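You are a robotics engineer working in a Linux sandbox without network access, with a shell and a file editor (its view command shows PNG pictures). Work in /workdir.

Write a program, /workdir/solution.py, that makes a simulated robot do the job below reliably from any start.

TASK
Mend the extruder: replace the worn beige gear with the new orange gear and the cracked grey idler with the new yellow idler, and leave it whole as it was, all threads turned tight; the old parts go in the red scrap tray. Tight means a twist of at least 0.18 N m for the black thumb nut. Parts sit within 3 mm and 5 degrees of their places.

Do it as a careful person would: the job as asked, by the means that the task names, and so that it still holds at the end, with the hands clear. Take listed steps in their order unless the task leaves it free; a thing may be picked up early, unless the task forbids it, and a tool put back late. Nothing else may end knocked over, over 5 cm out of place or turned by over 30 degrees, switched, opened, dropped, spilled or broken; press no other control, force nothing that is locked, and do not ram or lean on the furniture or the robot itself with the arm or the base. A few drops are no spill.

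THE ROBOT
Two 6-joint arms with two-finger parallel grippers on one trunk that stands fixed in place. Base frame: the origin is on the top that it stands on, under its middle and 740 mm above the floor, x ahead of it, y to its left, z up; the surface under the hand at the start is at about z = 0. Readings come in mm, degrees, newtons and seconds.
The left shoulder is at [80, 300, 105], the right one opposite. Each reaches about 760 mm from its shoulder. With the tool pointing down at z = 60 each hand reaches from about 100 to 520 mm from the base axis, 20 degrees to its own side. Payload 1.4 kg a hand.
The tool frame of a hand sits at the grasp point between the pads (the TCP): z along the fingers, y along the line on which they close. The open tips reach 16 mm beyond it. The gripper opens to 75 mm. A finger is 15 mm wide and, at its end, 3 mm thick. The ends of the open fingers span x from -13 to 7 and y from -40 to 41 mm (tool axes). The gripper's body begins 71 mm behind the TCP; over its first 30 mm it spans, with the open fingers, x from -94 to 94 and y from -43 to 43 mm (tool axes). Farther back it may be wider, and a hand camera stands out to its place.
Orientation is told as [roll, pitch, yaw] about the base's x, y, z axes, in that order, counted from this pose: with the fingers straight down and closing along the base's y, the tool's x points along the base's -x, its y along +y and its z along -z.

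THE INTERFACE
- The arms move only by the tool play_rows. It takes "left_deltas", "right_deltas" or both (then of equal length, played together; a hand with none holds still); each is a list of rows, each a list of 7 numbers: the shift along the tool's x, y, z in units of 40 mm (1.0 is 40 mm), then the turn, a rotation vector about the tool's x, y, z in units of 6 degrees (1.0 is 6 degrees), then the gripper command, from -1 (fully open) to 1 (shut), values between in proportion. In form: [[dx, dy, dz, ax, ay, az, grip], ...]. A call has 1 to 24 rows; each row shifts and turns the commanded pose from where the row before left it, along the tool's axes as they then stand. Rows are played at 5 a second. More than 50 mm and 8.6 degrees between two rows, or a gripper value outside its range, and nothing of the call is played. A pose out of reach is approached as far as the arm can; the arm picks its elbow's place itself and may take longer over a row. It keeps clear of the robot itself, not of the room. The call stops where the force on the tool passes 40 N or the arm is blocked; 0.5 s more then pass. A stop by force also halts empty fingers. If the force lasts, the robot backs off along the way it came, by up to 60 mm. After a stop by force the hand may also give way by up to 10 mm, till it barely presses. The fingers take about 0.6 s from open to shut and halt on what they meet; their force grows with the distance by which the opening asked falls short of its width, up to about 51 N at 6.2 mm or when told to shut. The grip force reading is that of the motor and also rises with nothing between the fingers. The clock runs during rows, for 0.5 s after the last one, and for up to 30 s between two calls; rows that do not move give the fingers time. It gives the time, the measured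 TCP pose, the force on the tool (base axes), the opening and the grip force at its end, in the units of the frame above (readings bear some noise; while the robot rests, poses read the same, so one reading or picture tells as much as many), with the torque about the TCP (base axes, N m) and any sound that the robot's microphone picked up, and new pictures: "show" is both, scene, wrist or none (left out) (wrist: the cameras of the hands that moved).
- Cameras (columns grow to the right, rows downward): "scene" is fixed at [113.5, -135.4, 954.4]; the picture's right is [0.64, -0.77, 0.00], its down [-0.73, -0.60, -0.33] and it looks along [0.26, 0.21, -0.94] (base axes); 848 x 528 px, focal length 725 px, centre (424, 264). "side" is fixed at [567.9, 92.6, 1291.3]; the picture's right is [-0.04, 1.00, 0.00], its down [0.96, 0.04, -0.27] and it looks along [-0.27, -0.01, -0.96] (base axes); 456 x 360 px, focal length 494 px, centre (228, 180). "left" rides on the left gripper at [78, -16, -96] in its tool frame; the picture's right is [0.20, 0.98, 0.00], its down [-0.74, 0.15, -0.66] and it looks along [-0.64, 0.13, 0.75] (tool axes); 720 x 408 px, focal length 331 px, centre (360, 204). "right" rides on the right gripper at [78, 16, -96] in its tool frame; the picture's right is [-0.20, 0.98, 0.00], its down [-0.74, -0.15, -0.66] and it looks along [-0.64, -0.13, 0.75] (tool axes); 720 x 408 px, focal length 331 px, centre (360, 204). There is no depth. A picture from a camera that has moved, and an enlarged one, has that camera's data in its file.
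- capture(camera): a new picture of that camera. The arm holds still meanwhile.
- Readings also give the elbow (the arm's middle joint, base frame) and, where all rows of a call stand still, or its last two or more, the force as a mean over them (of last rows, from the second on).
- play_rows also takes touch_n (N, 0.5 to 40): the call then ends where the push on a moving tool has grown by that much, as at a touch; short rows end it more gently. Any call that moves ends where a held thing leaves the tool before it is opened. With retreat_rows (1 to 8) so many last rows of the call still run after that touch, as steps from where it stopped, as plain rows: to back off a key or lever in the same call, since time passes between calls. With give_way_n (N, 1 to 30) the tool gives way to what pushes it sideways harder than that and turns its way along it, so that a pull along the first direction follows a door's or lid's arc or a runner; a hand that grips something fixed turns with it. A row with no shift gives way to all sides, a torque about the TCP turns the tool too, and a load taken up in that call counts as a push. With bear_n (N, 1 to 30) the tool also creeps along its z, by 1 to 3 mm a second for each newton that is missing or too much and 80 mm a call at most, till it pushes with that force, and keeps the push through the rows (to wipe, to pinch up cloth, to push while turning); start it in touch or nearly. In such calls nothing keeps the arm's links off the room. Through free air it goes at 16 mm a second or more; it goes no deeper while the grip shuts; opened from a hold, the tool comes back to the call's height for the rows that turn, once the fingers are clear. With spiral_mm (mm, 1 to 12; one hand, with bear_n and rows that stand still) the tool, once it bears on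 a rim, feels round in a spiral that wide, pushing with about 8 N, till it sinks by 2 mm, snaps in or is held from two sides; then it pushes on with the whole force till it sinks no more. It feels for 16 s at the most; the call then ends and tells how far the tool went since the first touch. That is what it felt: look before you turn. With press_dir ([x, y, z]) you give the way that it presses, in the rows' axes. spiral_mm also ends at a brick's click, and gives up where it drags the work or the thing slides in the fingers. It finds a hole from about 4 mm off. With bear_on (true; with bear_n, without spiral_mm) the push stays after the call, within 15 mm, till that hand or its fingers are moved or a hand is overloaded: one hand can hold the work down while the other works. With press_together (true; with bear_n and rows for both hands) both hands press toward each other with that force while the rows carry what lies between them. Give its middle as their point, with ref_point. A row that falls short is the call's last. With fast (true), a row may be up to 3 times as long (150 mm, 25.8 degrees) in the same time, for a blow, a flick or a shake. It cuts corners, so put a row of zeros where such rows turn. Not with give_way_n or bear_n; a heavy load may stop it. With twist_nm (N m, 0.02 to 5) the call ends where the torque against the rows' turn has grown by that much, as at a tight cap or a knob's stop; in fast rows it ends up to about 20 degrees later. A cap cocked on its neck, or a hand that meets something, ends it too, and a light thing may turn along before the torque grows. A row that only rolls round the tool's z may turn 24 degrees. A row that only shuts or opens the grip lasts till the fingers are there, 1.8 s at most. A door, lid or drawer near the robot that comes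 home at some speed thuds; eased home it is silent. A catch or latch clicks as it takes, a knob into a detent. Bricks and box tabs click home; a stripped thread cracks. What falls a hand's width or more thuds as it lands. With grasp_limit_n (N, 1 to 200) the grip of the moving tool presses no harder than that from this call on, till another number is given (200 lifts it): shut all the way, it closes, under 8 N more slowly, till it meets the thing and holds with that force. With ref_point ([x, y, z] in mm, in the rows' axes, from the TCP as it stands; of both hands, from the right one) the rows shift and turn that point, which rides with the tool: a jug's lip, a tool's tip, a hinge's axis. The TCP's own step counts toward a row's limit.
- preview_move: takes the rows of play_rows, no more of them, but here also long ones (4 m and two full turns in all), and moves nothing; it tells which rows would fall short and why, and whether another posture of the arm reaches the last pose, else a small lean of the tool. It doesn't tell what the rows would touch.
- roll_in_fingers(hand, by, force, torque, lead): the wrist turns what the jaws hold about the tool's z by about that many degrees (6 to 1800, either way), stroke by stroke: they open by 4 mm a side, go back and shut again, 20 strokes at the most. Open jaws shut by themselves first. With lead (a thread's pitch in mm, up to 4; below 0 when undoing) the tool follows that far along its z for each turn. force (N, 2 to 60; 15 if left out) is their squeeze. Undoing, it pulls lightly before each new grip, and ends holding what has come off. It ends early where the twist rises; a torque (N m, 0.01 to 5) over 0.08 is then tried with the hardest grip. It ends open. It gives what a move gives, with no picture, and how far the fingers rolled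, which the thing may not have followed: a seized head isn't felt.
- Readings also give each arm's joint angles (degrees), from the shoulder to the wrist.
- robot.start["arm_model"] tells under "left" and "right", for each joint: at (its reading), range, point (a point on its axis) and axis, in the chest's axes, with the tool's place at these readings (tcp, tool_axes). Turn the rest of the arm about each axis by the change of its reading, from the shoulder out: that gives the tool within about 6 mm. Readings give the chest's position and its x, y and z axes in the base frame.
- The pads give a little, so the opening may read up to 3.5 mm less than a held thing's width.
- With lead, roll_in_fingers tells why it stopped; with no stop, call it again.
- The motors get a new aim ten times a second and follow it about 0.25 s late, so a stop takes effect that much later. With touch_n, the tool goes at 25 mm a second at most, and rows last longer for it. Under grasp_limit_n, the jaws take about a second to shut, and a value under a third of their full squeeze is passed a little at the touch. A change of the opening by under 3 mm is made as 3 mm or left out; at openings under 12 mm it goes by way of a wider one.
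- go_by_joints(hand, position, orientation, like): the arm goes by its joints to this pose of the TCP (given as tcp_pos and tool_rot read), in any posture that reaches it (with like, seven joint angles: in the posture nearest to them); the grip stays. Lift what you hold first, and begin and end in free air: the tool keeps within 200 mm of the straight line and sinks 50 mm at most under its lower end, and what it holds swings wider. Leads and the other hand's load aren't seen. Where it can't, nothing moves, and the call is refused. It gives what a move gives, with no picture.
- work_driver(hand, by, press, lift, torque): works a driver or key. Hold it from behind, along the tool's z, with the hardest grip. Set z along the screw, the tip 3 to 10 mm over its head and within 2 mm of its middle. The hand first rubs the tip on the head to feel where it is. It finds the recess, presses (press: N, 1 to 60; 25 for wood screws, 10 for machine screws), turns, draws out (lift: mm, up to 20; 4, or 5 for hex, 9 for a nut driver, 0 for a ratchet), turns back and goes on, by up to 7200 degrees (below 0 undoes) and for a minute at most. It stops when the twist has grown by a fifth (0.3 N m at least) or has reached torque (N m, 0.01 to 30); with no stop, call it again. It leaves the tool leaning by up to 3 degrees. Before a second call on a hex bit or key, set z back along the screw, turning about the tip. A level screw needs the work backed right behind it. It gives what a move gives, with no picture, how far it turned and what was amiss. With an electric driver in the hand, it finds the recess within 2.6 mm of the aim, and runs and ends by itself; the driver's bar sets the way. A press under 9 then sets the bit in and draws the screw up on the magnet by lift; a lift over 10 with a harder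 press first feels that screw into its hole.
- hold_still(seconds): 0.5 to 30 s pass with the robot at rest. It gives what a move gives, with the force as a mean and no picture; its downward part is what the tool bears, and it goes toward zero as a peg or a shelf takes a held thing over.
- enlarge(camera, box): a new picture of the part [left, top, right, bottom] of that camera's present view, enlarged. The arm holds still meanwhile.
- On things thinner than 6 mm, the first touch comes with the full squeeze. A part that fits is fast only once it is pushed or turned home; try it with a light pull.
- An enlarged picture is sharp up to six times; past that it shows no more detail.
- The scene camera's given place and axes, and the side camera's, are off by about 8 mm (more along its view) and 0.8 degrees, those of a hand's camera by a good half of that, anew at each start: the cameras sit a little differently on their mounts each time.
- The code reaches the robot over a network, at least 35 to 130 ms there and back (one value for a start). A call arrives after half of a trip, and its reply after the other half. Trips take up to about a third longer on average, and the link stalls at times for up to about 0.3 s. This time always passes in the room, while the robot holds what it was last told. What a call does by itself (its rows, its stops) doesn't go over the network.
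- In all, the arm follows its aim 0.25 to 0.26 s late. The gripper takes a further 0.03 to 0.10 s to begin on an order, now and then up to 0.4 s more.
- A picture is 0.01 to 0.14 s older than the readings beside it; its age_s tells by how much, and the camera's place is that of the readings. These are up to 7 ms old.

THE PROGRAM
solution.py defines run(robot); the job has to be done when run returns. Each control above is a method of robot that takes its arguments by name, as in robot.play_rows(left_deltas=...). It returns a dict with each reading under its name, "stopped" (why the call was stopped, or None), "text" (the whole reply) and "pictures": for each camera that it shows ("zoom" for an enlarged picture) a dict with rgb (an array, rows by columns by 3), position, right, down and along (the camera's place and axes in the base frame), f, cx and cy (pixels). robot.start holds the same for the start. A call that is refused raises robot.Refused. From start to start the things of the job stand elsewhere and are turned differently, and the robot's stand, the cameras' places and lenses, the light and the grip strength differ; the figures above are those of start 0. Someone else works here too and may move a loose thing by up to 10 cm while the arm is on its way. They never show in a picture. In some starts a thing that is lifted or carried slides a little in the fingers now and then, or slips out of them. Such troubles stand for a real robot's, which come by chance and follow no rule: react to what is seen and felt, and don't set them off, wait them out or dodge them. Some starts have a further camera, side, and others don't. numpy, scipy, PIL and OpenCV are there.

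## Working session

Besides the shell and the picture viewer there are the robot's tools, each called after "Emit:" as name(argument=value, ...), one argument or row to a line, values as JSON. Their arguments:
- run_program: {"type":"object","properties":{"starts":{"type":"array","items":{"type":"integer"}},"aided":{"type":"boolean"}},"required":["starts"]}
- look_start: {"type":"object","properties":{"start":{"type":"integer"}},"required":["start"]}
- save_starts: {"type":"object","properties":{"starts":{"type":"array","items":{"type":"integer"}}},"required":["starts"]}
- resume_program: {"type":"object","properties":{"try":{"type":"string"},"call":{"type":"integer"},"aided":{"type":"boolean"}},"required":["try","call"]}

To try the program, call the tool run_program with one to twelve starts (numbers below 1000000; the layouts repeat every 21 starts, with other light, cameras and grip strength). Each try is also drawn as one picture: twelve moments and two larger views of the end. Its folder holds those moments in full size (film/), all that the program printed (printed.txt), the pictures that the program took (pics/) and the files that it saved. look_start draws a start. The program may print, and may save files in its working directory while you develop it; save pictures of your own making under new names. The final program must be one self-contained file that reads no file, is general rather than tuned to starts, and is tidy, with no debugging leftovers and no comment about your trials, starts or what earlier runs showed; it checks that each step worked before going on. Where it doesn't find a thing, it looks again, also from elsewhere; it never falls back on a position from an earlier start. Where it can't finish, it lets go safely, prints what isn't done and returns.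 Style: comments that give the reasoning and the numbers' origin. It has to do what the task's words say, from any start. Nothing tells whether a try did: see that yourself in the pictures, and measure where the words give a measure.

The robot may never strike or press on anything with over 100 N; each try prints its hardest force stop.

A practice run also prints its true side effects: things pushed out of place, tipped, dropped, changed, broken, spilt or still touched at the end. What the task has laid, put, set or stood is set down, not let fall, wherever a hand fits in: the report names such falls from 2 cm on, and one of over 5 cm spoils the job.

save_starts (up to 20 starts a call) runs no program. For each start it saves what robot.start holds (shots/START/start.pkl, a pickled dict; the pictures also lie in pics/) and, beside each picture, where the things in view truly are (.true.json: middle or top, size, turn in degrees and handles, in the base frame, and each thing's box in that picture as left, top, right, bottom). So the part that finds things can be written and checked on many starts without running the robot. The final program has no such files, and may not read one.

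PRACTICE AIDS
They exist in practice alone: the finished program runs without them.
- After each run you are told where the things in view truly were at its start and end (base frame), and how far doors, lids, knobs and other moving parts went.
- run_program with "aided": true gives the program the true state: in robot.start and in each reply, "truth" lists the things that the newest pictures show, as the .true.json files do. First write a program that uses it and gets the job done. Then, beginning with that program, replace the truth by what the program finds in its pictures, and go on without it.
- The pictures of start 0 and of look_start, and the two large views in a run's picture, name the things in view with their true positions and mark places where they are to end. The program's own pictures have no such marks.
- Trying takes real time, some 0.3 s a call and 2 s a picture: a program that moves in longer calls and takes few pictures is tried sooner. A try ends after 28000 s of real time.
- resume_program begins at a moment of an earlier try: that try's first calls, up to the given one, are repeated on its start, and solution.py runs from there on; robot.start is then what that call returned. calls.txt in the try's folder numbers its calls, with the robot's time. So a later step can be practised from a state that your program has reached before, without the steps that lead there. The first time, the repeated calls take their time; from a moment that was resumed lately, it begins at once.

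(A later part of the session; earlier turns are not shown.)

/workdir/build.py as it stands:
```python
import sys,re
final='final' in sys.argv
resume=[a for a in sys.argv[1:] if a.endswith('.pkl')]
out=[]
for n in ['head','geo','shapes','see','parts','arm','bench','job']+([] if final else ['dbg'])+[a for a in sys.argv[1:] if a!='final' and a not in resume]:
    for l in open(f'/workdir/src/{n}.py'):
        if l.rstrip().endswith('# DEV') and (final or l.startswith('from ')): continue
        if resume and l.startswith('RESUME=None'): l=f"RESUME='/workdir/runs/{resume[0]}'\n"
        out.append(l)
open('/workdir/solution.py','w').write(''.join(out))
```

```bash
cd /workdir && cat src/bench.py src/dbg.py
```

```text
from arm import *  # DEV


# ------------------------------------------------------------------------------------------------
# What is where on the bench, as the hand's camera finds it
# ------------------------------------------------------------------------------------------------

def grasp(y, tips, yaw, x=0.0):
    """The tool in a part's axes, pointing down, with the fingertips (16 mm past the TCP) at that height."""
    return pose((x, y, tips + 16)) @ spin(yaw) @ pose(R=DOWN)


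class Part:
    """seat: its place in the extruder. entry: how far over the seat it meets the stud or the pins.
    grasps: (tool pose, width held, cost). A round part may lie and be held at any yaw."""

    def __init__(self, name, solids, colour, seat=(0, 0, 0), entry=0, grasps=(), is_round=False):
        self.name, self.solids, self.colour, self.shape = name, solids, colour, Shape((solids, (0, 0, 0)))
        self.seat, self.entry, self.grasps, self.is_round = pose(seat), entry, grasps, is_round
        self.radius = np.linalg.norm((self.shape.points - self.shape.middle)[:, :2], axis=1).max()
        # How it may lie after a fall. At 142 degrees a gear rests on its hub and its rim; what isn't round is the
        # same either way up.
        self.tilts = (30, 60, 90, 142, 180) if is_round else (30, 60, 90)
        self.stands = 0        # how high over its seat it stands when it has been put on
        self.toothed = None    # a finer shape, for enlarged pictures
        self.pose = None       # where it was last seen lying loose
        self.tumbled = False   # it may not be upright
        self.astray = False    # it is on the extruder, but has to come off again


def gear(name, colour):
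    grasps = [(grasp(0, 12.5, -90), 20, 0), (grasp(0, 2.3, -90), 53, 8)]   # by the hub, by the rim
    part = Part(name, gear_solids(colour), colour, (0, 0, 55), 46, grasps, True)
    part.toothed = Shape((toothed_solids(colour), (0, 0, 0)))
    return part


def idler(name, colour):
    # By its ends the fingers stay clear of the gear's hub, and a push goes evenly onto both pins.
    grasps = [(grasp(0, 3, -90), 66, 0), (grasp(0, 3, 90), 66, 1)]
    grasps += [(grasp(0, 3, yaw, x), 16, 4) for yaw, x in ((0, 17), (180, -17))]
    return Part(name, idler_solids(colour), colour, (0, 30, 67), 25, grasps)


class Look:
    """Views from one place, with the camera's pose and the hand as it stands in them."""

    def __init__(self, view, q, opening):
        self.views, self.q, self.hand = [view], q.copy(), hand_shape(opening)


class Bench:
    CELL, CORNER, CELLS = 5.0, np.array([-100.0, -350.0]), (180, 240)   # the map of the table
    PIVOT = np.array([0.0, 0.0, 75.0])   # the extruder's pose matters most round its shaft

    def __init__(self, robot, arm):
        self.robot, self.arm = robot, arm
        picture = robot.start['pictures']['left']
        axes = Rotation.from_matrix(np.array([picture[k] for k in ('right', 'down', 'along')]).T)
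        self.mount = inv(tool_reading(robot.start)) @ pose(picture['position'], axes.as_matrix())
        self.mat = 110 * MAT_COLOUR
        self.nut = Part('thumb nut', NUT, BLACK, (0, 0, 88), 13, [(grasp(0, 3, -90), 25.4, 0)], True)
        self.nut.stands = THREAD
        self.cover = Part('cover', COVER, TEAL, (0, 0, 80), 21,
                          [(grasp(9, 1.5, -90), 28, 0), (grasp(-12, 1.5, 90), 28, 2),
                           (grasp(30, 1.5, 0, 24), 20, 12), (grasp(30, 1.5, 180, -24), 20, 12)])
        self.old_gear, self.new_gear = gear('old gear', BEIGE), gear('new gear', ORANGE)
        self.old_idler, self.new_idler = idler('old idler', GREY), idler('new idler', YELLOW)
        self.tray = Part('scrap tray', TRAY, RED)
        self.parts = [self.nut, self.cover, self.old_gear, self.new_gear, self.old_idler, self.new_idler]
        self.old = [self.old_idler, self.old_gear]
        self.whole = [self.new_gear, self.new_idler, self.cover, self.nut]
        self.stack = [self.old_gear, self.old_idler, self.cover, self.nut]   # what sits on the extruder
        self.held, self.in_hand, self.fallen = None, None, None
        self.extruder, self.doubt = None, None
        self.cells = np.dstack([*np.indices(self.CELLS) * self.CELL + self.CORNER[:, None, None], np.zeros(self.CELLS)])
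        self.votes, self.paper = np.zeros(self.CELLS), np.zeros(self.CELLS, bool)   # for bare mat; under a leaflet
        self.room = self.leaflets = self.off_mat = None

    # --- taking pictures

    def look(self, close_on=None):
        """A picture, and an enlarged one round the given points of the room."""
        view = View(self.robot.capture(camera='left')['pictures']['left'], self.mat)
        self.mat = view.mat
        look = Look(view, self.arm.q, self.arm.opening)
        if close_on is not None:
            uv = view.project(apply(inv(self.camera(look)), close_on))
            size = view.size * np.clip((1.25 * np.ptp(uv, axis=0) / view.size).max(), 0.33, 0.6)
            corner = np.clip((uv.min(0) + uv.max(0) - size) / 2, 0, view.size - size)
            box = [int(v) for v in (*corner, *(corner + size))]
            look.views.append(View(self.robot.enlarge(camera='left', box=box)['pictures']['zoom'], self.mat))
        keep(self, look)  # DEV
        return look

    def camera(self, look):
        return self.arm.tool_at(look.q) @ self.mount

    def assembly(self, but=None):
        return Shape((FRAME, (0, 0, 0)), *[(part.solids, part.seat[:3, 3]) for part in self.stack if part is not but])

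    def others(self, look, but):
        """What may stand before or behind the thing `but`, in the camera's axes."""
        scene = [(look.hand, inv(self.mount))]
        if self.held and self.held is not but:
            scene.append((self.held.shape, inv(self.mount) @ self.in_hand))
        if but is not None and self.extruder is not None:
            scene.append((self.assembly(but), inv(self.camera(look)) @ self.extruder))
        return scene

    def fit(self, look, part, guess, spread):
        """Fits a part, or with None the extruder. Poses are in the room's axes."""
        shape, camera = part.shape if part else self.assembly(), self.camera(look)
        others = self.others(look, part)
        sights = [(view, shape, others) for view in look.views]
        if part and part.toothed and len(sights) > 1:
            sights[1] = (look.views[1], part.toothed, others)
            fits = [Fit(sights, inv(camera) @ guess @ spin(phase * TOOTH / 4), [*spread[:5], TOOTH / 6])
                    for phase in (0, -1, 1, 2)]
            fit = max(fits, key=lambda f: f.quality)
        else:
            fit = Fit(sights, inv(camera) @ guess, spread, None if part else self.PIVOT)
        fit.match, fit.area = colour_match(look.views[0], shape, fit.pose, part.colour if part else TEAL, others)
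        shown(look, part, shape, fit, others)  # DEV
        fit.pose = camera @ fit.pose
        return fit

    # --- calibration

    def calibrate_camera(self):
        """The camera sits up to 9 mm off its told place; the open fingers show where it is."""
        look = self.look()
        fit = Fit([(look.views[0], look.hand, [])], inv(self.mount), [5, 4, 5, 0.25, 0.25, 0.25], self.mount[:3, 3])
        say('mount', nudge_between(inv(self.mount), fit.pose, self.mount[:3, 3]), fit.quality)  # DEV
        if fit.quality > 0.6:
            self.mount = inv(fit.pose)
        return fit.quality > 0.6

    def learn(self, look, fit):
        """The extruder is screwed down level, so each sight of it tells of the joints' errors (Kalman filter)."""
        seen = inv(self.camera(look)) @ fit.pose
        if self.extruder is None:
            self.extruder = levelled(fit.pose)
            self.extruder[2, 3] = 0
            self.doubt = np.diag(np.array([1, 2, 2, 2, 2, 2, 0.7, 0.7, 40, 40, 2, 0.2, 0.2, 15]) ** 2)

        def expected(x):
            camera = self.arm.tool_at(look.q, self.arm.error + x[:8]) @ self.mount
            return nudge_between(seen, inv(camera) @ nudged(self.extruder, x[8:]), self.PIVOT)

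        x = np.zeros(14)
        for _ in range(2):
            miss = expected(x)
            J = np.array([expected(x + 0.01 * e) - miss for e in np.eye(14)]).T * 100
            # Besides the picture's noise there is about 0.25 degrees of play in each joint.
            noise = np.linalg.inv(fit.information + 1e-3 * np.eye(6)) + 0.25 ** 2 * J[:, :6] @ J[:, :6].T
            noise += np.diag([0.7, 0.7, 0.7, 0.3, 0.3, 0.3]) ** 2
            gain = self.doubt @ J.T @ np.linalg.inv(J @ self.doubt @ J.T + noise)
            x = gain @ (J @ x - miss)
        say('  learn', expected(np.zeros(14)), '->', self.arm.error + x[:8], self.extruder[:3, 3])  # DEV
        self.arm.error += x[:8]
        self.extruder = nudged(self.extruder, x[8:])
        self.doubt = (np.eye(14) - gain @ J) @ self.doubt
        return self.camera(look) @ seen

    def see_extruder(self, look, spread=(3, 3, 3, 0.8, 0.8, 0.8)):
        """The extruder's pose as it shows from here, which is what counts for a move from here."""
        for widen in (1, 3):
            fit = self.fit(look, None, self.extruder, widen * np.array(spread))
            if fit.quality > 0.4 and fit.samples > 80:
                return self.learn(look, fit)
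        return None

    def see_seated(self, look, part, extruder):
        """A part's pose on the stud or the pins, which leave it free to stay high; None if it isn't there."""
        fits = [self.fit(look, part, extruder @ raised(part.seat, height), [0.5, 0.5, 2, 1, 1, 0.01 if part.is_round else 1])
                for height in (0, 4, 8)]
        fit = max(fits, key=lambda f: f.quality)
        return fit.pose if fit.quality > 0.45 and (fit.match > 0.5 or part.colour in (GREY, BEIGE)) else None

    def is_bare(self, look, points):
        """Is all that shows of the table under these points, and 4 mm round them, bare mat?"""
        view, p = look.views[0], np.concatenate([points * [1, 1, 0] + 4 * way for way in (X, Y, -X, -Y)])
        p = apply(inv(self.camera(look)), p)
        p = p[view.holds(view.project(p))]
        p = p[np.isinf(first_hit(self.others(look, None), p / p[:, 2:], 4.0)[0])]
        return (view.colour_at(view.project(p)) != MAT).sum() <= 0.02 * len(p)

    # --- finding things

    def guesses(self, look, part, patches, blob):
        """Poses in which a part (None: the extruder) would make that blob, the likeliest first."""
        view, camera, shape = look.views[0], self.camera(look), part.shape if part else self.assembly()
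        corners, tumbled = np.array([blob.min(0), blob.max(0)]), part and part.tumbled

        def at_height(uv, height):
            ray = camera[:3, :3] @ view.rays(uv)
            return camera[:3, 3] + ray * (height - camera[2, 3]) / min(ray[2], -0.05)

        # What has fallen may lie any way up, and on the extruder's deck or on its parts as well.
        tilts = [0 * X]
        if tumbled:
            tilts += [tilt * axis for tilt in part.tilts for axis in ((X,) if part.is_round else (X, -X, Y, -Y))]
        floors = [4] + [floor for floor in (55, 80) if tumbled
                        and np.linalg.norm((at_height(blob.mean(0), floor) - self.extruder[:3, 3])[:2]) < 90]
        ranked = []
        for floor, tilt, yaw in product(floors, tilts, range(0, 360, 15)):
            if yaw and part and part.is_round and not tilt.any():
                continue
            T = spin(yaw) @ pose(R=rotvec(tilt)) @ pose(-shape.middle)
            height = floor - apply(T, shape.points)[:, 2].min()
            shift = patches.overlap(shape, inv(camera) @ pose(at_height(blob.mean(0), height)) @ T, corners)[1]
            T = pose(at_height(blob.mean(0) + shift, height)) @ T
            ranked.append((patches.overlap(shape, inv(camera) @ T, corners)[0], T))
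        return [(T, corners) for cover, T in sorted(ranked, key=lambda r: -r[0])[:16 if tumbled else 4] if cover > 0.3]

    def detect(self, look, part, near=False):
        """The best match for a part (None: the extruder) in the picture, or only near where it was: (score, fit)."""
        view, camera = look.views[0], self.camera(look)
        shape, colour = (part.shape, part.colour) if part else (self.assembly(), TEAL)
        patches, size = Patches(view, colour, self.others(look, part)), np.prod(np.ptp(shape.points, axis=0)[:2])
        guesses = [(part.pose, np.zeros((0, 2)))] if near else []
        for blob in patches.blobs():
            ray = camera[:3, :3] @ view.rays(blob.mean(0))
            depth = (shape.middle[2] - camera[2, 3]) / min(ray[2], -0.05)
            middle = camera[:3, 3] + depth * ray
            if (0.15 < len(blob) * (depth / view.f) ** 2 / size < 3 and np.linalg.norm(middle - self.arm.chain.base) < 620
                    and (not near or np.linalg.norm((middle - part.pose[:3, 3])[:2]) < 200)
                    and (not part or self.from_map(self.off_mat, middle) < 120)):   # floor and walls may have any colour
                guesses += self.guesses(look, part, patches, blob)
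        found = []
        for T, corners in guesses:
            fit = self.fit(look, part, T, [7, 7, 10, 12, 12, 8] if part else [7, 7, 10, 3, 3, 8])
            seen = inv(camera) @ fit.pose
            in_view = min(1, fit.area * (apply(seen, shape.middle)[2] / view.f) ** 2 / (0.3 * size))
            found.append((fit.quality * patches.overlap(shape, seen, corners)[0] * in_view, fit))
        return max(found, key=lambda f: f[0], default=(0, None))

    # --- the map

    def draw_map(self, looks):
        """From a survey: how far each spot is from anything but bare mat, from the leaflets, and outside the mat."""
        votes = np.zeros(self.CELLS)
        for look in looks:
            view, p = look.views[0], apply(inv(self.camera(look)), self.cells)
            shows = view.holds(view.project(p)) & (p[..., 2] > 50)
            shows[shows] = np.isinf(first_hit(self.others(look, None), p[shows] / p[shows][:, 2:], 3.0)[0])
            colour = np.where(shows, view.colour_at(view.project(p)), -1)
            votes += np.where(colour == MAT, 1.5, np.where(shows, -1, 0))
            # Paper is a pale patch that, with its drawings filled in, is larger than any pale thing that lies flat.
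            pale, bare = np.isin(colour, (WHITE, BEIGE)).astype(np.uint8), np.isin(colour, (MAT, WOOD, RED))
            pale = cv2.morphologyEx(pale, cv2.MORPH_CLOSE, np.ones((25, 25))) * ~bare
            pale = cv2.morphologyEx(cv2.morphologyEx(pale, cv2.MORPH_CLOSE, np.ones((3, 3))), cv2.MORPH_OPEN, np.ones((7, 7)))
            count, labels, stats, _ = cv2.connectedComponentsWithStats(pale)
            self.paper |= np.isin(labels, [k for k in range(1, count) if stats[k, 4] * self.CELL ** 2 > 35000])

        def distance(mask):
            return cv2.distanceTransform(mask.astype(np.uint8), cv2.DIST_L2, 5) * self.CELL

        self.votes = np.where(votes == 0, self.votes, votes)
        bare = cv2.medianBlur((self.votes > 0).astype(np.uint8), 3)
        self.room = distance(bare)
        self.off_mat = distance(cv2.fillConvexPoly(0 * bare, cv2.convexHull(cv2.findNonZero(bare)), 1) == 0)
        self.leaflets = distance(~self.paper) - distance(self.paper)

    def from_map(self, table, points):
        cells = np.clip(np.round((points[..., :2] - self.CORNER) / self.CELL).astype(int), 0, np.array(self.CELLS) - 1)
        return table[cells[..., 0], cells[..., 1]]
import pickle, time
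np.set_printoptions(suppress=True,precision=2,linewidth=200)
_LOG=open('log.txt','w'); _N=[0]; QUIET=[False]
def _f(a): return f'{a:.2f}' if isinstance(a,(float,np.floating)) else str(a)
def say(*a):
    print(*map(_f,a),file=_LOG,flush=True)
def extra(reply):
    return ' | '.join(l for l in reply['text'].split('\n') if l and not l.startswith(('time','left_','right_','chest','left j','right j','truth','picture')))[:700]
def keep(bench,look):
    _N[0]+=1; look.n=_N[0]
    say('LOOK',look.n,'t',bench.arm.reply.get('time'),'tcp',bench.arm.tool[:3,3])
    pickle.dump(dict(views=[(v.rgb.astype(np.uint8),v.f,v.centre,v.mat) for v in look.views],q=look.q,opening=bench.arm.opening,camera=bench.camera(look),mount=bench.mount,
        extruder=bench.extruder,stack=[p.name for p in bench.stack],held=bench.held and bench.held.name,in_hand=bench.in_hand,poses={p.name:p.pose for p in bench.parts},error=bench.arm.error.copy()),open(f'look{look.n:03d}.pkl','wb'))
def shown(look,part,shape,fit,others):
    if QUIET[0]: return
    say('  fit',getattr(look,'n',0),part.name if part else 'extruder',f'q {fit.quality:.2f} n {fit.samples} match {fit.match:.2f} area {fit.area:.0f}',nudge_between(fit.guess,fit.pose,fit.pivot))
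    best=look.__dict__.setdefault('best',{}); k=part.name if part else 'extruder'
    if k not in best or fit.quality>best[k][0]: best[k]=(fit.quality,fit.pose)
    pickle.dump(best,open(f'fits{getattr(look,"n",0):03d}.pkl','wb'))
import os, copy
class Counted:
    def __init__(s,robot,n): s.r=robot; s.n=n; s.start=robot.start; s.Refused=robot.Refused
    def __getattr__(s,name):
        f=getattr(s.r,name)
        def g(**k):
            j=_JOB[0]
            if name=='play_rows' and DROPS and j.arm.holding and j.bench.held.name==DROPS[0][0] and not j.arm.reply.get('dropped'):
                rows=k['left_deltas']; _CARRIED[0]+=len(rows)
                if _CARRIED[0]>=DROPS[0][1]:
                    rows=[list(r) for r in rows[:max(len(rows)-(_CARRIED[0]-DROPS[0][1])+2,1)]]
                    g_=1-2*min(j.arm.opening+10,75)/75
                    for r in rows[-3:]: r[6]=g_
                    f(left_deltas=rows+[[0]*6+[g_]]*2*(len(rows)<22)); r=f(left_deltas=[[0]*6+[1]]*3); s.n+=2
                    say('DROPPED',DROPS.pop(0),'tcp',j.arm.tool_at(np.array(r['left_joint angles'])[JOINTS])[:3,3]); _CARRIED[0]=0
                    r['stopped']='left the tool'; return r
            r=f(**k); s.n+=1
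            for t in r.get('truth') or []:
                if any(w in t['name'] for w in ('gear','idler','cover','black thumb')) and t.get('tilt'): say('  truth',t['name'],t.get('centre'),t.get('yaw'),t.get('tilt'))
            return r
        return g
def checkpoint(job):
    n=job.robot.n; b=job.bench; a=job.arm
    names=lambda ps:[p.name for p in ps]
    d=dict(n=n,N=_N[0],job={k:v for k,v in job.__dict__.items() if isinstance(v,(int,float,bool,np.ndarray,tuple))},
           arm={k:v for k,v in a.__dict__.items() if k not in('robot','chain','reply')},reply={k:v for k,v in a.reply.items() if k!='pictures'},chain=a.chain.__dict__,
           bench={k:v for k,v in b.__dict__.items() if isinstance(v,(np.ndarray,type(None),int,float)) and k not in('held','fallen')},fallen=b.fallen and b.fallen.name,
           stack=names(b.stack),held=b.held and b.held.name,parts={p.name:{k:v for k,v in p.__dict__.items() if k in('pose','astray','seat','tumbled')} for p in b.parts+[b.tray]})
    pickle.dump(d,open(f'ck{n}.pkl','wb')); say('CHECKPOINT call',n,'t',a.reply.get('time'),'stack',d['stack'],'held',d['held'],'real',time.time()-_T0)
_T0=time.time()
RESUME=None
MAXT=4
DROPS=[]
_JOB=[None]; _CARRIED=[0]
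def restore(job):
    robot=job.robot; n=0; _JOB[0]=job
    if RESUME:
        d=pickle.load(open(RESUME,'rb')); n=d['n']; _N[0]=d['N']; b=job.bench
        job.__dict__.update(d['job']); job.arm.__dict__.update(d['arm']); job.arm.reply=d['reply']; b.__dict__.update(d['bench'])
        by={p.name:p for p in b.parts+[b.tray]}
        for k,v in d['parts'].items(): by[k].__dict__.update(v)
        b.stack=[by[k] for k in d['stack']]; b.held=d['held'] and by[d['held']]; b.fallen=d.get('fallen') and by[d['fallen']]
        if b.off_mat is None: b.off_mat=0*b.room; b.votes=1.0*(b.room>0); b.paper=b.leaflets<0
    job.robot=job.arm.robot=job.bench.robot=Counted(robot,n)
    return job
_run=run
def run(robot):
    if RESUME:
        class P:
            start=pickle.load(open(os.path.dirname(RESUME)+'/start.pkl','rb')); Refused=robot.Refused
            def __getattr__(s,k): return getattr(robot,k)
        r=P()
    else: r=robot
    pickle.dump(dict(r.start),open('start.pkl','wb'))
    _run(r)
```

```bash
cd /workdir && sed -n 1,330p src/job.py
```

```text
from bench import *  # DEV


# ------------------------------------------------------------------------------------------------
# Handling: finding, taking, laying down and fitting one part
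# ------------------------------------------------------------------------------------------------

# Joints 2 to 6 for looking round, with the camera 320 mm up; the others show what the first hides.
SURVEYS = [(-20, 100, 85, 105, -60), (-10, 90, 85, 105, -75), (-30, 110, 85, 105, -60)]
HOVER = 25.0   # over a grasp, the fingertips are then at least 12 mm above the part
SLACK = 16.0   # the fingers open this much wider than the part


class Handler:
    def __init__(self, robot):
        self.robot, self.arm = robot, Arm(robot)
        self.bench = Bench(robot, self.arm)
        self.surveys = 0
        self.failed = []   # poses of the tool that led to trouble, so that the next try is made another way

    # --- choosing poses

    def clearance(self, T, opening, but):
        """The least gap between the hand at T and what stands on the bench, other than the part `but`."""
        bench = self.bench
        hand = apply(T, hand_points(opening)[::5])
        # The leaflets lean back by 27 degrees; 20 are counted on.
        gaps = [bench.from_map(bench.leaflets, hand - np.outer(hand[:, 2], 0.36 * X)) - 5,
                np.linalg.norm(hand[:, :2], axis=1) - 65,                            # the robot's mast
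                np.linalg.norm((hand - self.arm.chain.base)[:, :2], axis=1) - 50]    # the arm's foot
        things = [(bench.assembly(but), bench.extruder), (TRAY_WALLS, bench.tray.pose)]
        things += [(part.shape, part.pose) for part in bench.parts if part is not but]
        gaps += [shape.distance(apply(inv(at), hand)) for shape, at in things if at is not None]
        return min(gap.min() for gap in gaps)

    def strain(self, T, opening, but=None):
        """A cost for being near the joints' limits or near other things; inf where it can't be done."""
        arm = self.arm
        margin = min(arm.chain.margin(arm.joints_for(raised(T, h))) for h in (0, np.clip(125 - T[2, 3], 0, HOVER)))
        if margin < 2:
            return np.inf
        gap = self.clearance(T, opening, but)
        return np.inf if gap < -3 else max(0, 8 - margin) + max(0, 12 - gap) * 0.7

    def cheapest(self, options, but=None, low=True):
        """Of options (cost, tool pose, opening, ...), the one of least cost and strain, or None.
        Only a low hand can meet the robot's body."""
        best, least = None, np.inf
        for option in sorted(options, key=lambda o: o[0]):
            if option[0] >= least:
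                break
            total = option[0] + self.strain(option[1], option[2], but)
            total += 5 * sum(np.abs(nudge_between(T, option[1])).max() < 20 for T in self.failed)
            if total < least and low:
                total += self.arm.nearness_to_body(option[1])
            if total < least:
                best, least = option, total
        return best

    def seat_for(self, part, in_hand, width):
        """The pose in the extruder in which the arm can seat a part held like this, or None."""
        if tilt_of(in_hand) < 160:   # the tool would lean by over 20 degrees
            return None
        # A round part may be turned, a gear by whole teeth.
        seats = [part.seat @ spin(k * TOOTH) for k in ((0, 8, -8, 17) if part.is_round else (0,))]
        choice = self.cheapest([(4 * k, self.bench.extruder @ seat @ inv(in_hand), round(width + SLACK), seat)
                                for k, seat in enumerate(seats)], part, low=False)
        return choice and choice[3]

    def over_stud(self, tips, wrist):
        """The tool on the stud's axis, with the fingertips at that height and the last joint near that angle."""
        extruder = self.bench.extruder
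        bearing = np.degrees(np.arctan2(*(extruder[:3, 3] - self.arm.chain.base)[1::-1]))
        return extruder @ grasp(0, tips, bearing + wrist - yaw_of(extruder))

    # --- finding things

    def look_from(self, T):
        arm = self.arm
        arm.travel(T)
        if not arm.holding and arm.opening < OPEN - 3:
            arm.set_opening(OPEN)
        arm.settle(T)

    def survey(self):
        arm, posture = self.arm, SURVEYS[self.surveys % len(SURVEYS)]
        self.surveys += 1
        arm.swing(np.array([arm.aim[0], *posture]))
        if not arm.holding:
            arm.set_opening(3)   # shut, the fingers hide least
        looks = []
        for bearing in np.linspace(-75, 75, 6) * (1 if arm.aim[0] < 0 else -1):
            arm.play([np.array([bearing, *posture])], rest=2)
            looks.append(self.bench.look())
        return looks

    def best_sight(self, looks, part):
        QUIET[0] = True  # DEV
        score, look, fit = max(((s, look, fit) for look in looks for s, fit in [self.bench.detect(look, part)]),
                               key=lambda found: found[0])
        QUIET[0] = False  # DEV
        say('sight', part and part.name, score, fit and fit.pose[:3, 3], fit and np.r_[yaw_of(fit.pose), tilt_of(fit.pose)])  # DEV
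        return (look, fit) if score > 0.4 else (None, None)

    def take_stock(self):
        """Finds the extruder, the tray and the spares, and calibrates the camera and the arm."""
        arm, bench = self.arm, self.bench
        arm.play([np.array([0, 0, 85, 84, 90, 0])])   # back from the leaflet, which may stand close
        arm.set_opening(OPEN)
        for bearing in (0, -30, 30):
            arm.play([np.array([bearing, *SURVEYS[0]])], rest=2)
            if bench.calibrate_camera():
                break
        looks = []
        for _ in SURVEYS:
            looks += self.survey()
            look, fit = self.best_sight(looks, None)
            if fit:
                break
        else:
            raise Trouble('the extruder was not found')
        bench.learn(look, fit)
        for other in looks:
            if other is not look:
                bench.see_extruder(other, (8, 8, 8, 2, 2, 2))
        bench.draw_map(looks)
        # Near sights with the wrist turned different ways tell the joints' errors apart.
        for wrist in (80, 0, -80):
            T = self.over_stud(115, wrist)
            if self.strain(T, OPEN) < np.inf:
                self.look_from(T)
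                bench.see_extruder(bench.look(), (8, 8, 8, 2, 2, 2))
        bench.draw_map(looks)
        for part in (bench.tray, bench.new_gear, bench.new_idler):
            fit = self.best_sight(looks, part)[1]
            part.pose = fit and fit.pose

    def look_down_on(self, spot):
        """A look from straight over a spot of the table, with all that is held well above everything."""
        arm, options = self.arm, []
        for yaw in range(0, 360, 30):
            with suppress(Trouble):
                q = arm.reach(pose(spot * [1, 1, 0]) @ grasp(0, 130 if arm.holding else 118, yaw))
                q[3] = min(q[3], arm.chain.high[3] - 4)
                options.append((abs(q[5] - arm.aim[5]) / 90, arm.tool_at(q), OPEN))
        choice = self.cheapest(options)
        if choice is None:
            return None
        self.look_from(choice[1])
        return self.bench.look()

    def find(self, part):
        """A loose thing may have been moved since it was seen; if it isn't near, the bench is searched."""
        for searches_left in range(len(SURVEYS), -1, -1):
            if part.pose is not None:
                look = self.look_down_on(apply(part.pose, part.shape.middle))
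                score, fit = self.bench.detect(look, part, near=True) if look else (0, None)
                say('down on', part.name, score, fit and fit.pose[:3, 3], fit and np.r_[yaw_of(fit.pose), tilt_of(fit.pose)])  # DEV
                part.pose = levelled(fit.pose, 7) if score > 0.4 else None
            if part.pose is not None:
                return
            if searches_left:
                fit = self.best_sight(self.survey(), part)[1]
                part.pose = fit and fit.pose
        raise Trouble(f'the {part.name} was not found')

    def inspect(self, part):
        """A close look at a part's seat: the extruder's pose, and the part's (None if it isn't there)."""
        bench = self.bench
        look = bench.look(apply(bench.extruder @ part.seat, part.shape.points))
        extruder = bench.see_extruder(look)
        if extruder is None:
            raise Trouble('the extruder does not look as it should')
        found = bench.see_seated(look, part, extruder)
        say('  seated', part.name, found is not None and nudge_between(extruder @ part.seat, found))  # DEV
        return extruder, found

    # --- taking a part

    def hover_over_seated(self, part):
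        """Over a part on the extruder. Gives the tool's pose for the grasp, the grasp and its width."""
        arm, bench = self.arm, self.bench
        seat = bench.extruder @ part.seat
        choice = self.cheapest([(3 * cost, seat @ G, width + SLACK, G, width) for G, width, cost in part.grasps], part, low=False)
        if choice is None:
            raise Trouble(f'the {part.name} is out of reach')
        _, T, _, G, width = choice
        arm.travel(raised(T, HOVER))
        arm.set_opening(width + SLACK)
        arm.settle_within(raised(T, HOVER), 2.5)
        extruder, found = self.inspect(part)
        if found is None:
            bench.stack.remove(part)
            raise Trouble(f'the {part.name} is not on its seat')
        if part is bench.old_gear:   # turned like this one, the new gear will mesh with the pinion
            bench.new_gear.seat = part.seat @ spin(yaw_of(inv(extruder @ part.seat) @ found))
        return raised(extruder @ part.seat @ G, max((found - extruder @ part.seat)[2, 3], 0)), G, width

    def grasps_of(self, part, to_seat):
        """Options for grasping a loose part as it lies, with the tool tipped about the line on which the fingers close."""
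        floor = apply(part.pose, part.shape.points)[:, 2].min()
        for (upright, width, cost), lean in product(part.grasps, np.arange(-180, 180, 7.5)):
            G, hand = nudged(upright, lean * np.eye(6)[4], 12 * Z), hand_points(width + SLACK)
            poses = [part.pose @ spin(yaw) for yaw in (range(0, 360, 15) if part.is_round else (0,))]
            poses = [at for at in poses if tilt_of(at @ G) > 130]
            if not poses:
                continue
            # The fingers stop up to 4 mm short, so as to keep over the part's own flange and over the table.
            G = G @ pose(min(part.shape.distance(apply(G, hand)).min() - 1.2, 0) * Z)
            if part.shape.distance(apply(G, hand)).min() < 0.5:
                continue
            # A grasp that doesn't do for the seat costs a detour: the part is laid down and taken anew.
            cost += abs(lean) / 3 + 5 * (self.seat_for(part, inv(G), width) is None) if to_seat else 0
            for at in poses:
                short = max(floor + 1.2 - apply(at @ G, hand)[:, 2].min(), 0)
                T = at @ G @ pose(short / (at @ G)[2, 2] * Z)
                away = abs((yaw_of(T @ inv(self.arm.tool)) + 180) % 360 - 180)
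                if short < 4:
                    yield (cost + (180 - tilt_of(T)) / 6 + short / 2 + part.is_round * away / 90,
                           T, width + SLACK, inv(at) @ T, width)

    def hover_over_loose(self, part, to_seat):
        arm, bench = self.arm, self.bench
        self.find(part)
        options = self.grasps_of(part, to_seat)
        choice = self.cheapest(options, part)
        if choice is None:
            raise Trouble(f'there is no room to grasp the {part.name}')
        _, T, _, G, width = choice
        self.failed.append(T)   # until the part is in hand
        back = pose((0, 0, -HOVER))
        arm.travel(T @ back)
        arm.set_opening(width + SLACK)
        for _ in range(4):
            arm.settle_within(T @ back, 1.5, 3)
            look = bench.look(apply(T @ inv(G), part.shape.points))
            fit = bench.fit(look, part, T @ inv(G), [4, 4, 4, 4, 4, 0.01 if part.is_round else 4])
            if fit.quality < 0.45 or fit.match < 0.6:
                raise Trouble(f'the {part.name} is not where it was')
            part.pose = levelled(fit.pose, 5)
            T, before = part.pose @ G, T
            if np.abs(nudge_between(before, T)).max() < 3:
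                break
        return T, G, width

    def take(self, part, to_seat=False):
        arm = self.arm
        seated = part in self.bench.stack
        T, G, width = self.hover_over_seated(part) if seated else self.hover_over_loose(part, to_seat)
        arm.settle(T @ pose((0, 0, -HOVER)), onward=HOVER * T[:3, 2])
        short = -nudge_between(T, arm.tool)[2]
        if short > 1.5:
            arm.shift(min(short, 5) * T[:3, 2])
        say('  grasp miss', short, nudge_between(T, arm.tool))  # DEV
        arm.set_opening(0)
        say('  width', arm.opening)  # DEV
        if not width - 5 < arm.opening < width + 3:
            raise Trouble(f'the fingers did not close on the {part.name}')
        self.failed.clear()
        self.lift(part, G)

    def lift(self, part, G):
        arm, bench = self.arm, self.bench
        arm.holding, bench.held, bench.in_hand = True, part, inv(G)
        if part in bench.stack:
            bench.stack.remove(part)
            part.pose = bench.extruder @ part.seat
            arm.shift((part.entry + 8) * Z, 3)
        else:
            arm.shift(25 * Z)
        arm.rise()
        part.pose = None
        self.check_hold(self.look_at_held())

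    def look_at_held(self):
        return self.bench.look(apply(self.arm.tool @ self.bench.in_hand, self.bench.held.shape.points))

    def check_hold(self, look):
        """How the part sits in the fingers. They centre and square it, but it can slide and swivel between them."""
        bench, part = self.bench, self.bench.held
        across = np.abs(bench.in_hand[1, :3])
        tool, best = self.arm.tool_at(look.q), None
        for widen in (1, 2.5):
            spread = np.r_[widen * (4 - 3.2 * across), widen * (1.2 + 5 * across)]
            spread[5] *= 0.001 if part.is_round else 1
            fit = bench.fit(look, part, tool @ bench.in_hand, spread)
            best = fit if best is None or fit.quality > best.quality else best
            if best.quality > 0.55:
                break
        if best.quality > 0.4:
            bench.in_hand = inv(tool) @ best.pose
        say('  in hand', part.name, best.quality, bench.in_hand[:3, 3], turn_of(bench.in_hand @ part.grasps[0][0]))  # DEV
        return best.quality > 0.4

    # --- laying a part down

    def let_go(self):
        arm = self.arm
        arm.holding, self.bench.held = False, None
        arm.set_opening(arm.opening + SLACK)
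        arm.shift(-HOVER * arm.tool[:3, 2])

    def set_down(self, T):
        """Lowers the held part till it stands, with the tool near T, and lets go."""
        arm, bench, part = self.arm, self.bench, self.bench.held
        arm.travel(raised(T, 8))
        arm.settle(raised(T, 8), onward=-10 * Z)
        for _ in range(4):
            # Friction alone keeps the tool up to 5 mm over its aim; more shows that the part stands.
            behind = (arm.tool - arm.tool_at(arm.aim - arm.lag))[2, 3]
            say('  set down', behind, arm.tool[2, 3] - T[2, 3])  # DEV
            if behind > 5.5:
                break
            arm.shift(-4 * Z, 2)
        arm.shift(max(behind - 2, 0) * Z)
        part.pose, part.tumbled = levelled(arm.tool @ bench.in_hand, 40), tilt_of(T @ bench.in_hand) > 5
        self.let_go()

    def ways_to_lie(self):
        """The held part's poses on the table's origin that leave the hand clear of the table: (tilt, pose, hand).
        From a tilt of up to 30 degrees it settles upright by itself."""
        part, in_hand = self.bench.held, self.bench.in_hand
        for tilt in (0, 15, -15, 30, -30, *[side * tilt for tilt in part.tilts[2:] for side in (1, -1)]):
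            lying = pose(R=rotvec(tilt * in_hand[1, :3])) @ pose(-part.shape.middle)
            lying = raised(lying, -apply(lying, part.shape.points)[:, 2].min())
            hand = apply(lying @ inv(in_hand), hand_points(round(self.arm.opening + SLACK)))
            if hand[:, 2].min() > -3:
                yield abs(tilt), lying, hand

    def free_spot(self):
```

```bash
cd /workdir && sed -n 331,660p src/job.py
```

```text
        """The tool's pose for laying the held part on bare mat, as near upright and as it will be seated as may be."""
        arm, bench, part = self.arm, self.bench, self.bench.held
        room = bench.room
        for other in bench.parts:
            if other.pose is not None:
                away = (bench.cells - apply(other.pose, other.shape.middle))[..., :2]
                room = np.minimum(room, np.linalg.norm(away, axis=-1) - other.radius)
        spots = bench.cells[::3, ::3][room[::3, ::3] > 10]
        # Best are spots near the extruder and at the arm's middle reach.
        costs = (np.linalg.norm(spots - bench.extruder[:3, 3], axis=1) / 100
                 + np.abs(np.linalg.norm(spots - arm.chain.base, axis=1) - 260) / 60)
        options = []
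        for (tilt, lying, hand), yaw in product(self.ways_to_lie(), range(-180, 180, 30)):
            # The part needs room, and so does what there is of the hand under 25 mm.
            outline, turn = np.r_[apply(lying, part.shape.points[::3]), hand[hand[:, 2] < 25][::3]], spin(yaw_of(bench.extruder) + yaw)
            spare = bench.from_map(room, spots[:, None] + apply(turn, outline)).min(axis=1)
            T = turn @ lying @ inv(bench.in_hand)
            options += [(cost + tilt / 3 + abs(yaw) / 90 + max(30 - gap, 0) / 6, pose(spot) @ T, round(arm.opening + SLACK))
                        for spot, cost, gap in zip(spots, costs, spare) if gap > 6]
        choice = self.cheapest(options, part)
        if choice is None:
            raise Trouble(f'there is no room to lay the {part.name} down')
        say('aside', part.name, choice[0], (choice[1] @ bench.in_hand)[:3, 3], yaw_of(choice[1] @ bench.in_hand), 'tilt', tilt_of(choice[1] @ bench.in_hand), 'tool', 180 - tilt_of(choice[1]), len(options))  # DEV
        return choice[1]

    def lay_aside(self):
        arm, bench = self.arm, self.bench
        for _ in range(3):
            T = self.free_spot()
            arm.travel(raised(T, arm.TRAVEL_HEIGHT - T[2, 3]))
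            look = bench.look()
            if bench.is_bare(look, apply(T @ bench.in_hand, bench.held.shape.points)):
                break
            say('  not bare')  # DEV
            bench.draw_map([look])   # something was put there meanwhile
        self.set_down(T)

    def scrap(self):
        """Into the tray: the idler at its far end, the gear at its near end."""
        arm, bench, part = self.arm, self.bench, self.bench.held
        self.find(bench.tray)
        tray = levelled(bench.tray.pose)
        tray[2, 3] = 0
        bench.tray.pose = tray = tray @ spin(180 * (tray[:3, 0] @ (tray[:3, 3] - arm.chain.base) < 0))
        things = [(TRAY_WALLS, tray)] + [(p.shape, p.pose) for p in bench.parts if p.pose is not None]
        lying = min(self.ways_to_lie(), key=lambda way: way[0] / 10 - tilt_of(way[1] @ inv(bench.in_hand)), default=None)
        options = []
        for x, y, yaw in product(range(-48, 49, 8), (-8, 0, 8), range(-180, 180, 30)) if lying else ():
            at = tray @ pose((x, y, TRAY_FLOOR)) @ spin(yaw) @ lying[1]
            gap = min(shape.distance(apply(inv(its) @ at, part.shape.points[::4])).min() for shape, its in things)
            cost = abs(x - (-48 if part.is_round else 30)) / 10 + abs(yaw) / 120 + max(10 - gap, 0) / 2
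            options.append((cost, at @ inv(bench.in_hand), round(arm.opening + SLACK)))
        choice = self.cheapest(options, part)
        if choice is None:
            raise Trouble(f'the {part.name} can not be brought into the tray')
        self.set_down(choice[1])
        fit = bench.fit(bench.look(apply(part.pose, part.shape.points)), part, part.pose, [3, 3, 3, 2, 2, 3])
        if fit.quality > 0.3:
            part.pose = fit.pose
        say('  scrapped', fit.quality, apply(inv(tray) @ part.pose, part.shape.middle))  # DEV

    # --- fitting a part

    def line_up(self, seat, height):
        """Hovers with the held part over its seat till the camera shows them in line. Gives the tool's pose when seated."""
        arm, bench = self.arm, self.bench
        T = bench.extruder @ seat @ inv(bench.in_hand)
        arm.travel(raised(T, height))
        for slack in (1.5, 0.6, 0.6, 0.6, 0.9):
            arm.settle_within(raised(T, height), slack)
            look = self.look_at_held()
            extruder = bench.see_extruder(look, (2, 2, 2, 0.6, 0.6, 0.6)) if self.check_hold(look) else None
            if extruder is None:
                raise Trouble(f'the {bench.held.name} can not be lined up with its seat')
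            T = extruder @ seat @ inv(bench.in_hand)
            if arm.is_at(raised(T, height), 0.8):
                break
        return T

    def push_down(self, T, height, end):
        """Lowers the tool from that height over T till it is held up by about 8 N. Gives the height left."""
        arm = self.arm
        while True:
            step = np.clip(height - end + 9, 4, 8)
            arm.shift(-step * Z, 2)
            height -= step
            left = arm.tool[2, 3] - T[2, 3]
            say('  push', height, left, nudge_between(T, arm.tool), arm.reply['left_force'])  # DEV
            if left - height > 9 or height < end - 12:
                return left, left - height

    def put_on(self, seat):
        """Brings the held part down over the stud or the pins."""
        arm, part, end = self.arm, self.bench.held, self.bench.held.stands
        # A gear that stands on the pinion's teeth is tried a third of a tooth either way.
        for turn in (0, 0, 1, -1, 0, 1, -1):
            T = self.line_up(seat @ spin(turn * TOOTH / 3 if part.toothed else 0), part.entry + 6)
            left, pressed = self.push_down(T, part.entry + 6, end)
            if left < end + 2.5:
                arm.shift((pressed - 3) * Z)
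                return
            arm.shift((pressed + part.entry + 8 - left) * Z, 3)
        raise Trouble(f'the {part.name} does not go on')

    def install(self, seat):
        bench, part = self.bench, self.bench.held
        self.put_on(seat)
        self.let_go()
        bench.stack.append(part)
        extruder, found = self.inspect(part)
        if found is None or (found - extruder @ part.seat)[2, 3] > part.stands + 2:
            part.astray = True
            raise Trouble(f'the {part.name} is not down on its seat')


# ------------------------------------------------------------------------------------------------
# The job
# ------------------------------------------------------------------------------------------------

class Job(Handler):
    STROKE = 220.0     # the wrist can turn through 236 degrees
    NUT_TIPS = 93.0    # the fingertips then hold 8 mm of the nut's rim and pass 5 mm over the cover
    TIGHT = 0.5        # N m as read. The wrist's friction is about 0.1 of it, which leaves twice the 0.18 asked for

    def __init__(self, robot):
        super().__init__(robot)
        self.stocked = self.tight = False

    # --- the nut

    def tips(self):
        return apply(inv(self.bench.extruder) @ self.arm.tool, 16 * Z)[2]

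    def nut_height(self, wrist):
        """Goes over the stud and sees how high the nut stands over its seat."""
        arm, bench = self.arm, self.bench
        T = self.over_stud(self.NUT_TIPS + HOVER, wrist)
        if np.abs(nudge_between(T, arm.tool)).max() > 20:
            arm.travel(T)
        arm.set_opening(44)
        arm.settle_within(T, 2.5)
        extruder, found = self.inspect(bench.nut)
        if found is None:
            bench.stack.remove(bench.nut)
            raise Trouble('the thumb nut is not on the stud')
        return (found - extruder @ bench.nut.seat)[2, 3]

    def grip_nut(self, height, wrist):
        """Takes the nut from 12 mm higher up, where the hand can turn freely."""
        arm = self.arm
        arm.renew_aim()
        tips = self.NUT_TIPS + 0.7 * max(height, 0)
        arm.settle(self.over_stud(tips + 12, wrist), onward=-12 * Z)
        if self.tips() < self.NUT_TIPS - 2:
            arm.shift(6 * Z, 2)
        say('  at nut', height, nudge_between(self.over_stud(tips, wrist), arm.tool))  # DEV
        arm.set_opening(0)
        if not 21 < arm.opening < 28:
            raise Trouble('the fingers did not close on the thumb nut')
        return tips

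    def unscrew(self):
        """Stroke by stroke, each with a pull of about 8 N to feel whether the nut has come off."""
        arm, half = self.arm, self.STROKE / 2
        self.tight = False
        height = self.nut_height(-half)
        while height < THREAD + 3:
            tips = self.grip_nut(height, -half)
            arm.roll(self.STROKE)
            height += PITCH * self.STROKE / 360
            before = self.tips()
            arm.play([arm.reach(self.over_stud(tips + h, half)) for h in (2, 5, 8, 12)])
            say('  pull', height, before, self.tips(), arm.reply['left_force'], arm.opening)  # DEV
            if self.tips() - before > 1.8:
                arm.shift(6 * Z, 2)
                if self.tips() - before > 6:
                    return self.lift(self.bench.nut, grasp(0, 3, -90))
            arm.set_opening(44)
            arm.roll(-self.STROKE, 22)
        raise Trouble('the thumb nut does not come off')

    def screw_down(self):
        """Stroke by stroke till the twist rises, then on in steps of 3 degrees, each worth 0.05 N m."""
        arm, half = self.arm, self.STROKE / 2
        height = self.nut_height(half)
        for _ in range(int((max(height, 0) + 2) / PITCH * 360 / self.STROKE) + 1):
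            self.grip_nut(height, half)
            if height > 3:
                arm.shift(-5 * Z)   # a light push, so that the thread takes
            start = arm.aim[5]
            if arm.roll(-self.STROKE, 10, twist_nm=0.2):
                # The pads rock over the nut's ridges, so the twist may dip for some steps.
                for _ in range(min(15, int((arm.aim[5] - arm.chain.low[5] - 4) / 3))):
                    arm.roll(-3, 1.5)
                    say('  wind', arm.q[5], arm.reply['left_ft_torque'][2], self.tips(), arm.opening)  # DEV
                    if arm.reply['left_ft_torque'][2] > self.TIGHT:
                        return self.check_tight()
            turned = start - arm.aim[5]
            height -= PITCH * turned / 360
            arm.set_opening(44)
            arm.play([arm.reach(self.over_stud(self.NUT_TIPS + 12, half - turned))])
            arm.roll(turned, 22)
        raise Trouble('the thumb nut does not get tight')

    def check_tight(self):
        """The twist counts if the fingers had the nut alone and it is down on the cover."""
        arm = self.arm
        on_nut = 21 < arm.opening < 28 and self.tips() > self.NUT_TIPS - 4
        arm.roll(3)   # takes the wind-up out of the wrist
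        arm.set_opening(44)
        arm.shift(HOVER * Z)
        height = self.nut_height(np.clip(arm.aim[5], -100, 100))
        if height > 2:
            self.bench.nut.astray = True
            raise Trouble('the thumb nut has jammed on the thread')
        self.tight = on_nut

    # --- what comes next

    def in_tray(self, part):
        tray = self.bench.tray.pose
        if tray is None or part.pose is None:
            return False
        return (np.abs(apply(inv(tray) @ part.pose, part.shape.middle)) < [70, 36, 35]).all()

    def left_to_do(self):
        bench = self.bench
        jobs = [f'the {part.name} is not in the scrap tray' for part in bench.old if not self.in_tray(part)]
        jobs += [f'the {part.name} is not fitted' for k, part in enumerate(bench.whole)
                 if bench.stack[:k + 1] != bench.whole[:k + 1] or part.astray]
        return jobs + ['the thumb nut is not tight'] * (not self.tight)

    def step(self):
        """Does the one thing that comes next as matters stand."""
        bench = self.bench
        stack, held = bench.stack, bench.held
        in_order = stack == bench.whole[:len(stack)] and not any(part.astray for part in stack)
        wanted = bench.whole[len(stack)] if in_order and len(stack) < len(bench.whole) else None
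        unscrapped = [part for part in bench.old if not self.in_tray(part)]
        if not self.stocked:
            self.take_stock()
            self.stocked = True
        elif bench.fallen:
            self.trace_fallen()
        elif held in bench.old:
            self.scrap()
        elif held and held is wanted and (seat := self.seat_for(held, bench.in_hand, self.arm.opening)) is not None:
            self.install(seat)
        elif held:
            self.lay_aside()
        elif not in_order:
            top = stack[-1]
            self.unscrew() if top is bench.nut else self.take(top)
            top.astray = False
        elif unscrapped:
            self.take(unscrapped[0])
        elif wanted:
            self.take(wanted, to_seat=True)
        else:
            self.screw_down()

    def trace_fallen(self):
        """A part that has slipped out may have dropped onto its seat; if it lies in the way, it is taken up at once."""
        bench = self.bench
        part, bench.fallen = bench.fallen, None
        if np.linalg.norm((part.pose - bench.extruder @ part.seat)[:2, 3]) < 15:
            self.look_from(self.over_stud(115, -60))
            extruder, found = self.inspect(part)
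            if found is not None:
                bench.stack.append(part)
                part.pose, part.astray = None, (found - extruder @ part.seat)[2, 3] > part.stands + 2
                return
        self.find(part)
        if apply(part.pose, part.shape.middle)[2] > 40:
            self.take(part, part not in bench.old)

    def recover(self):
        """After trouble: the hand goes up, open unless it holds a part."""
        arm, bench = self.arm, self.bench
        if bench.held and not arm.holding:
            bench.fallen, bench.held = bench.held, None
            bench.fallen.pose, bench.fallen.tumbled = levelled(arm.tool @ bench.in_hand), True
            bench.fallen.pose[2, 3] = 0
        if not arm.holding and arm.grip > 0.9:
            arm.set_opening(arm.opening + SLACK)
        arm.rise()

    def mend(self):
        troubles, shaken = 0, False
        for _ in range(60):
            if not self.left_to_do() or troubles > 12:
                break
            try:
                if shaken:
                    self.recover()
                shaken = False
                self.step()
            except Trouble as trouble:
                print('Trouble:', trouble)
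                say('TROUBLE', trouble)  # DEV
                troubles, shaken = troubles + 1, True
                if troubles > MAXT: break  # DEV
            checkpoint(self)  # DEV

    def finish(self):
        """Leaves the hand empty and clear of everything."""
        try:
            self.recover()
            if self.bench.held:
                self.lay_aside()
            self.arm.swing(np.array([self.arm.aim[0], *SURVEYS[0]]))
        except Trouble as trouble:
            print('Trouble:', trouble)


def run(robot):
    job = Job(robot)
    job = restore(job)  # DEV
    job.mend()
    job.finish()
    left = job.left_to_do()
    print('Not done: ' + '; '.join(left) if left else 'Done.')
```

```bash
cd /workdir && python3 build.py && python3 -c "import solution" && rm -f log.txt; ls runs | tail -3; df -h /workdir | tail -1
```

```text
027_start19
027_start8
027_start9
/dev/vda        252G  4.8G   77G   6% /
```

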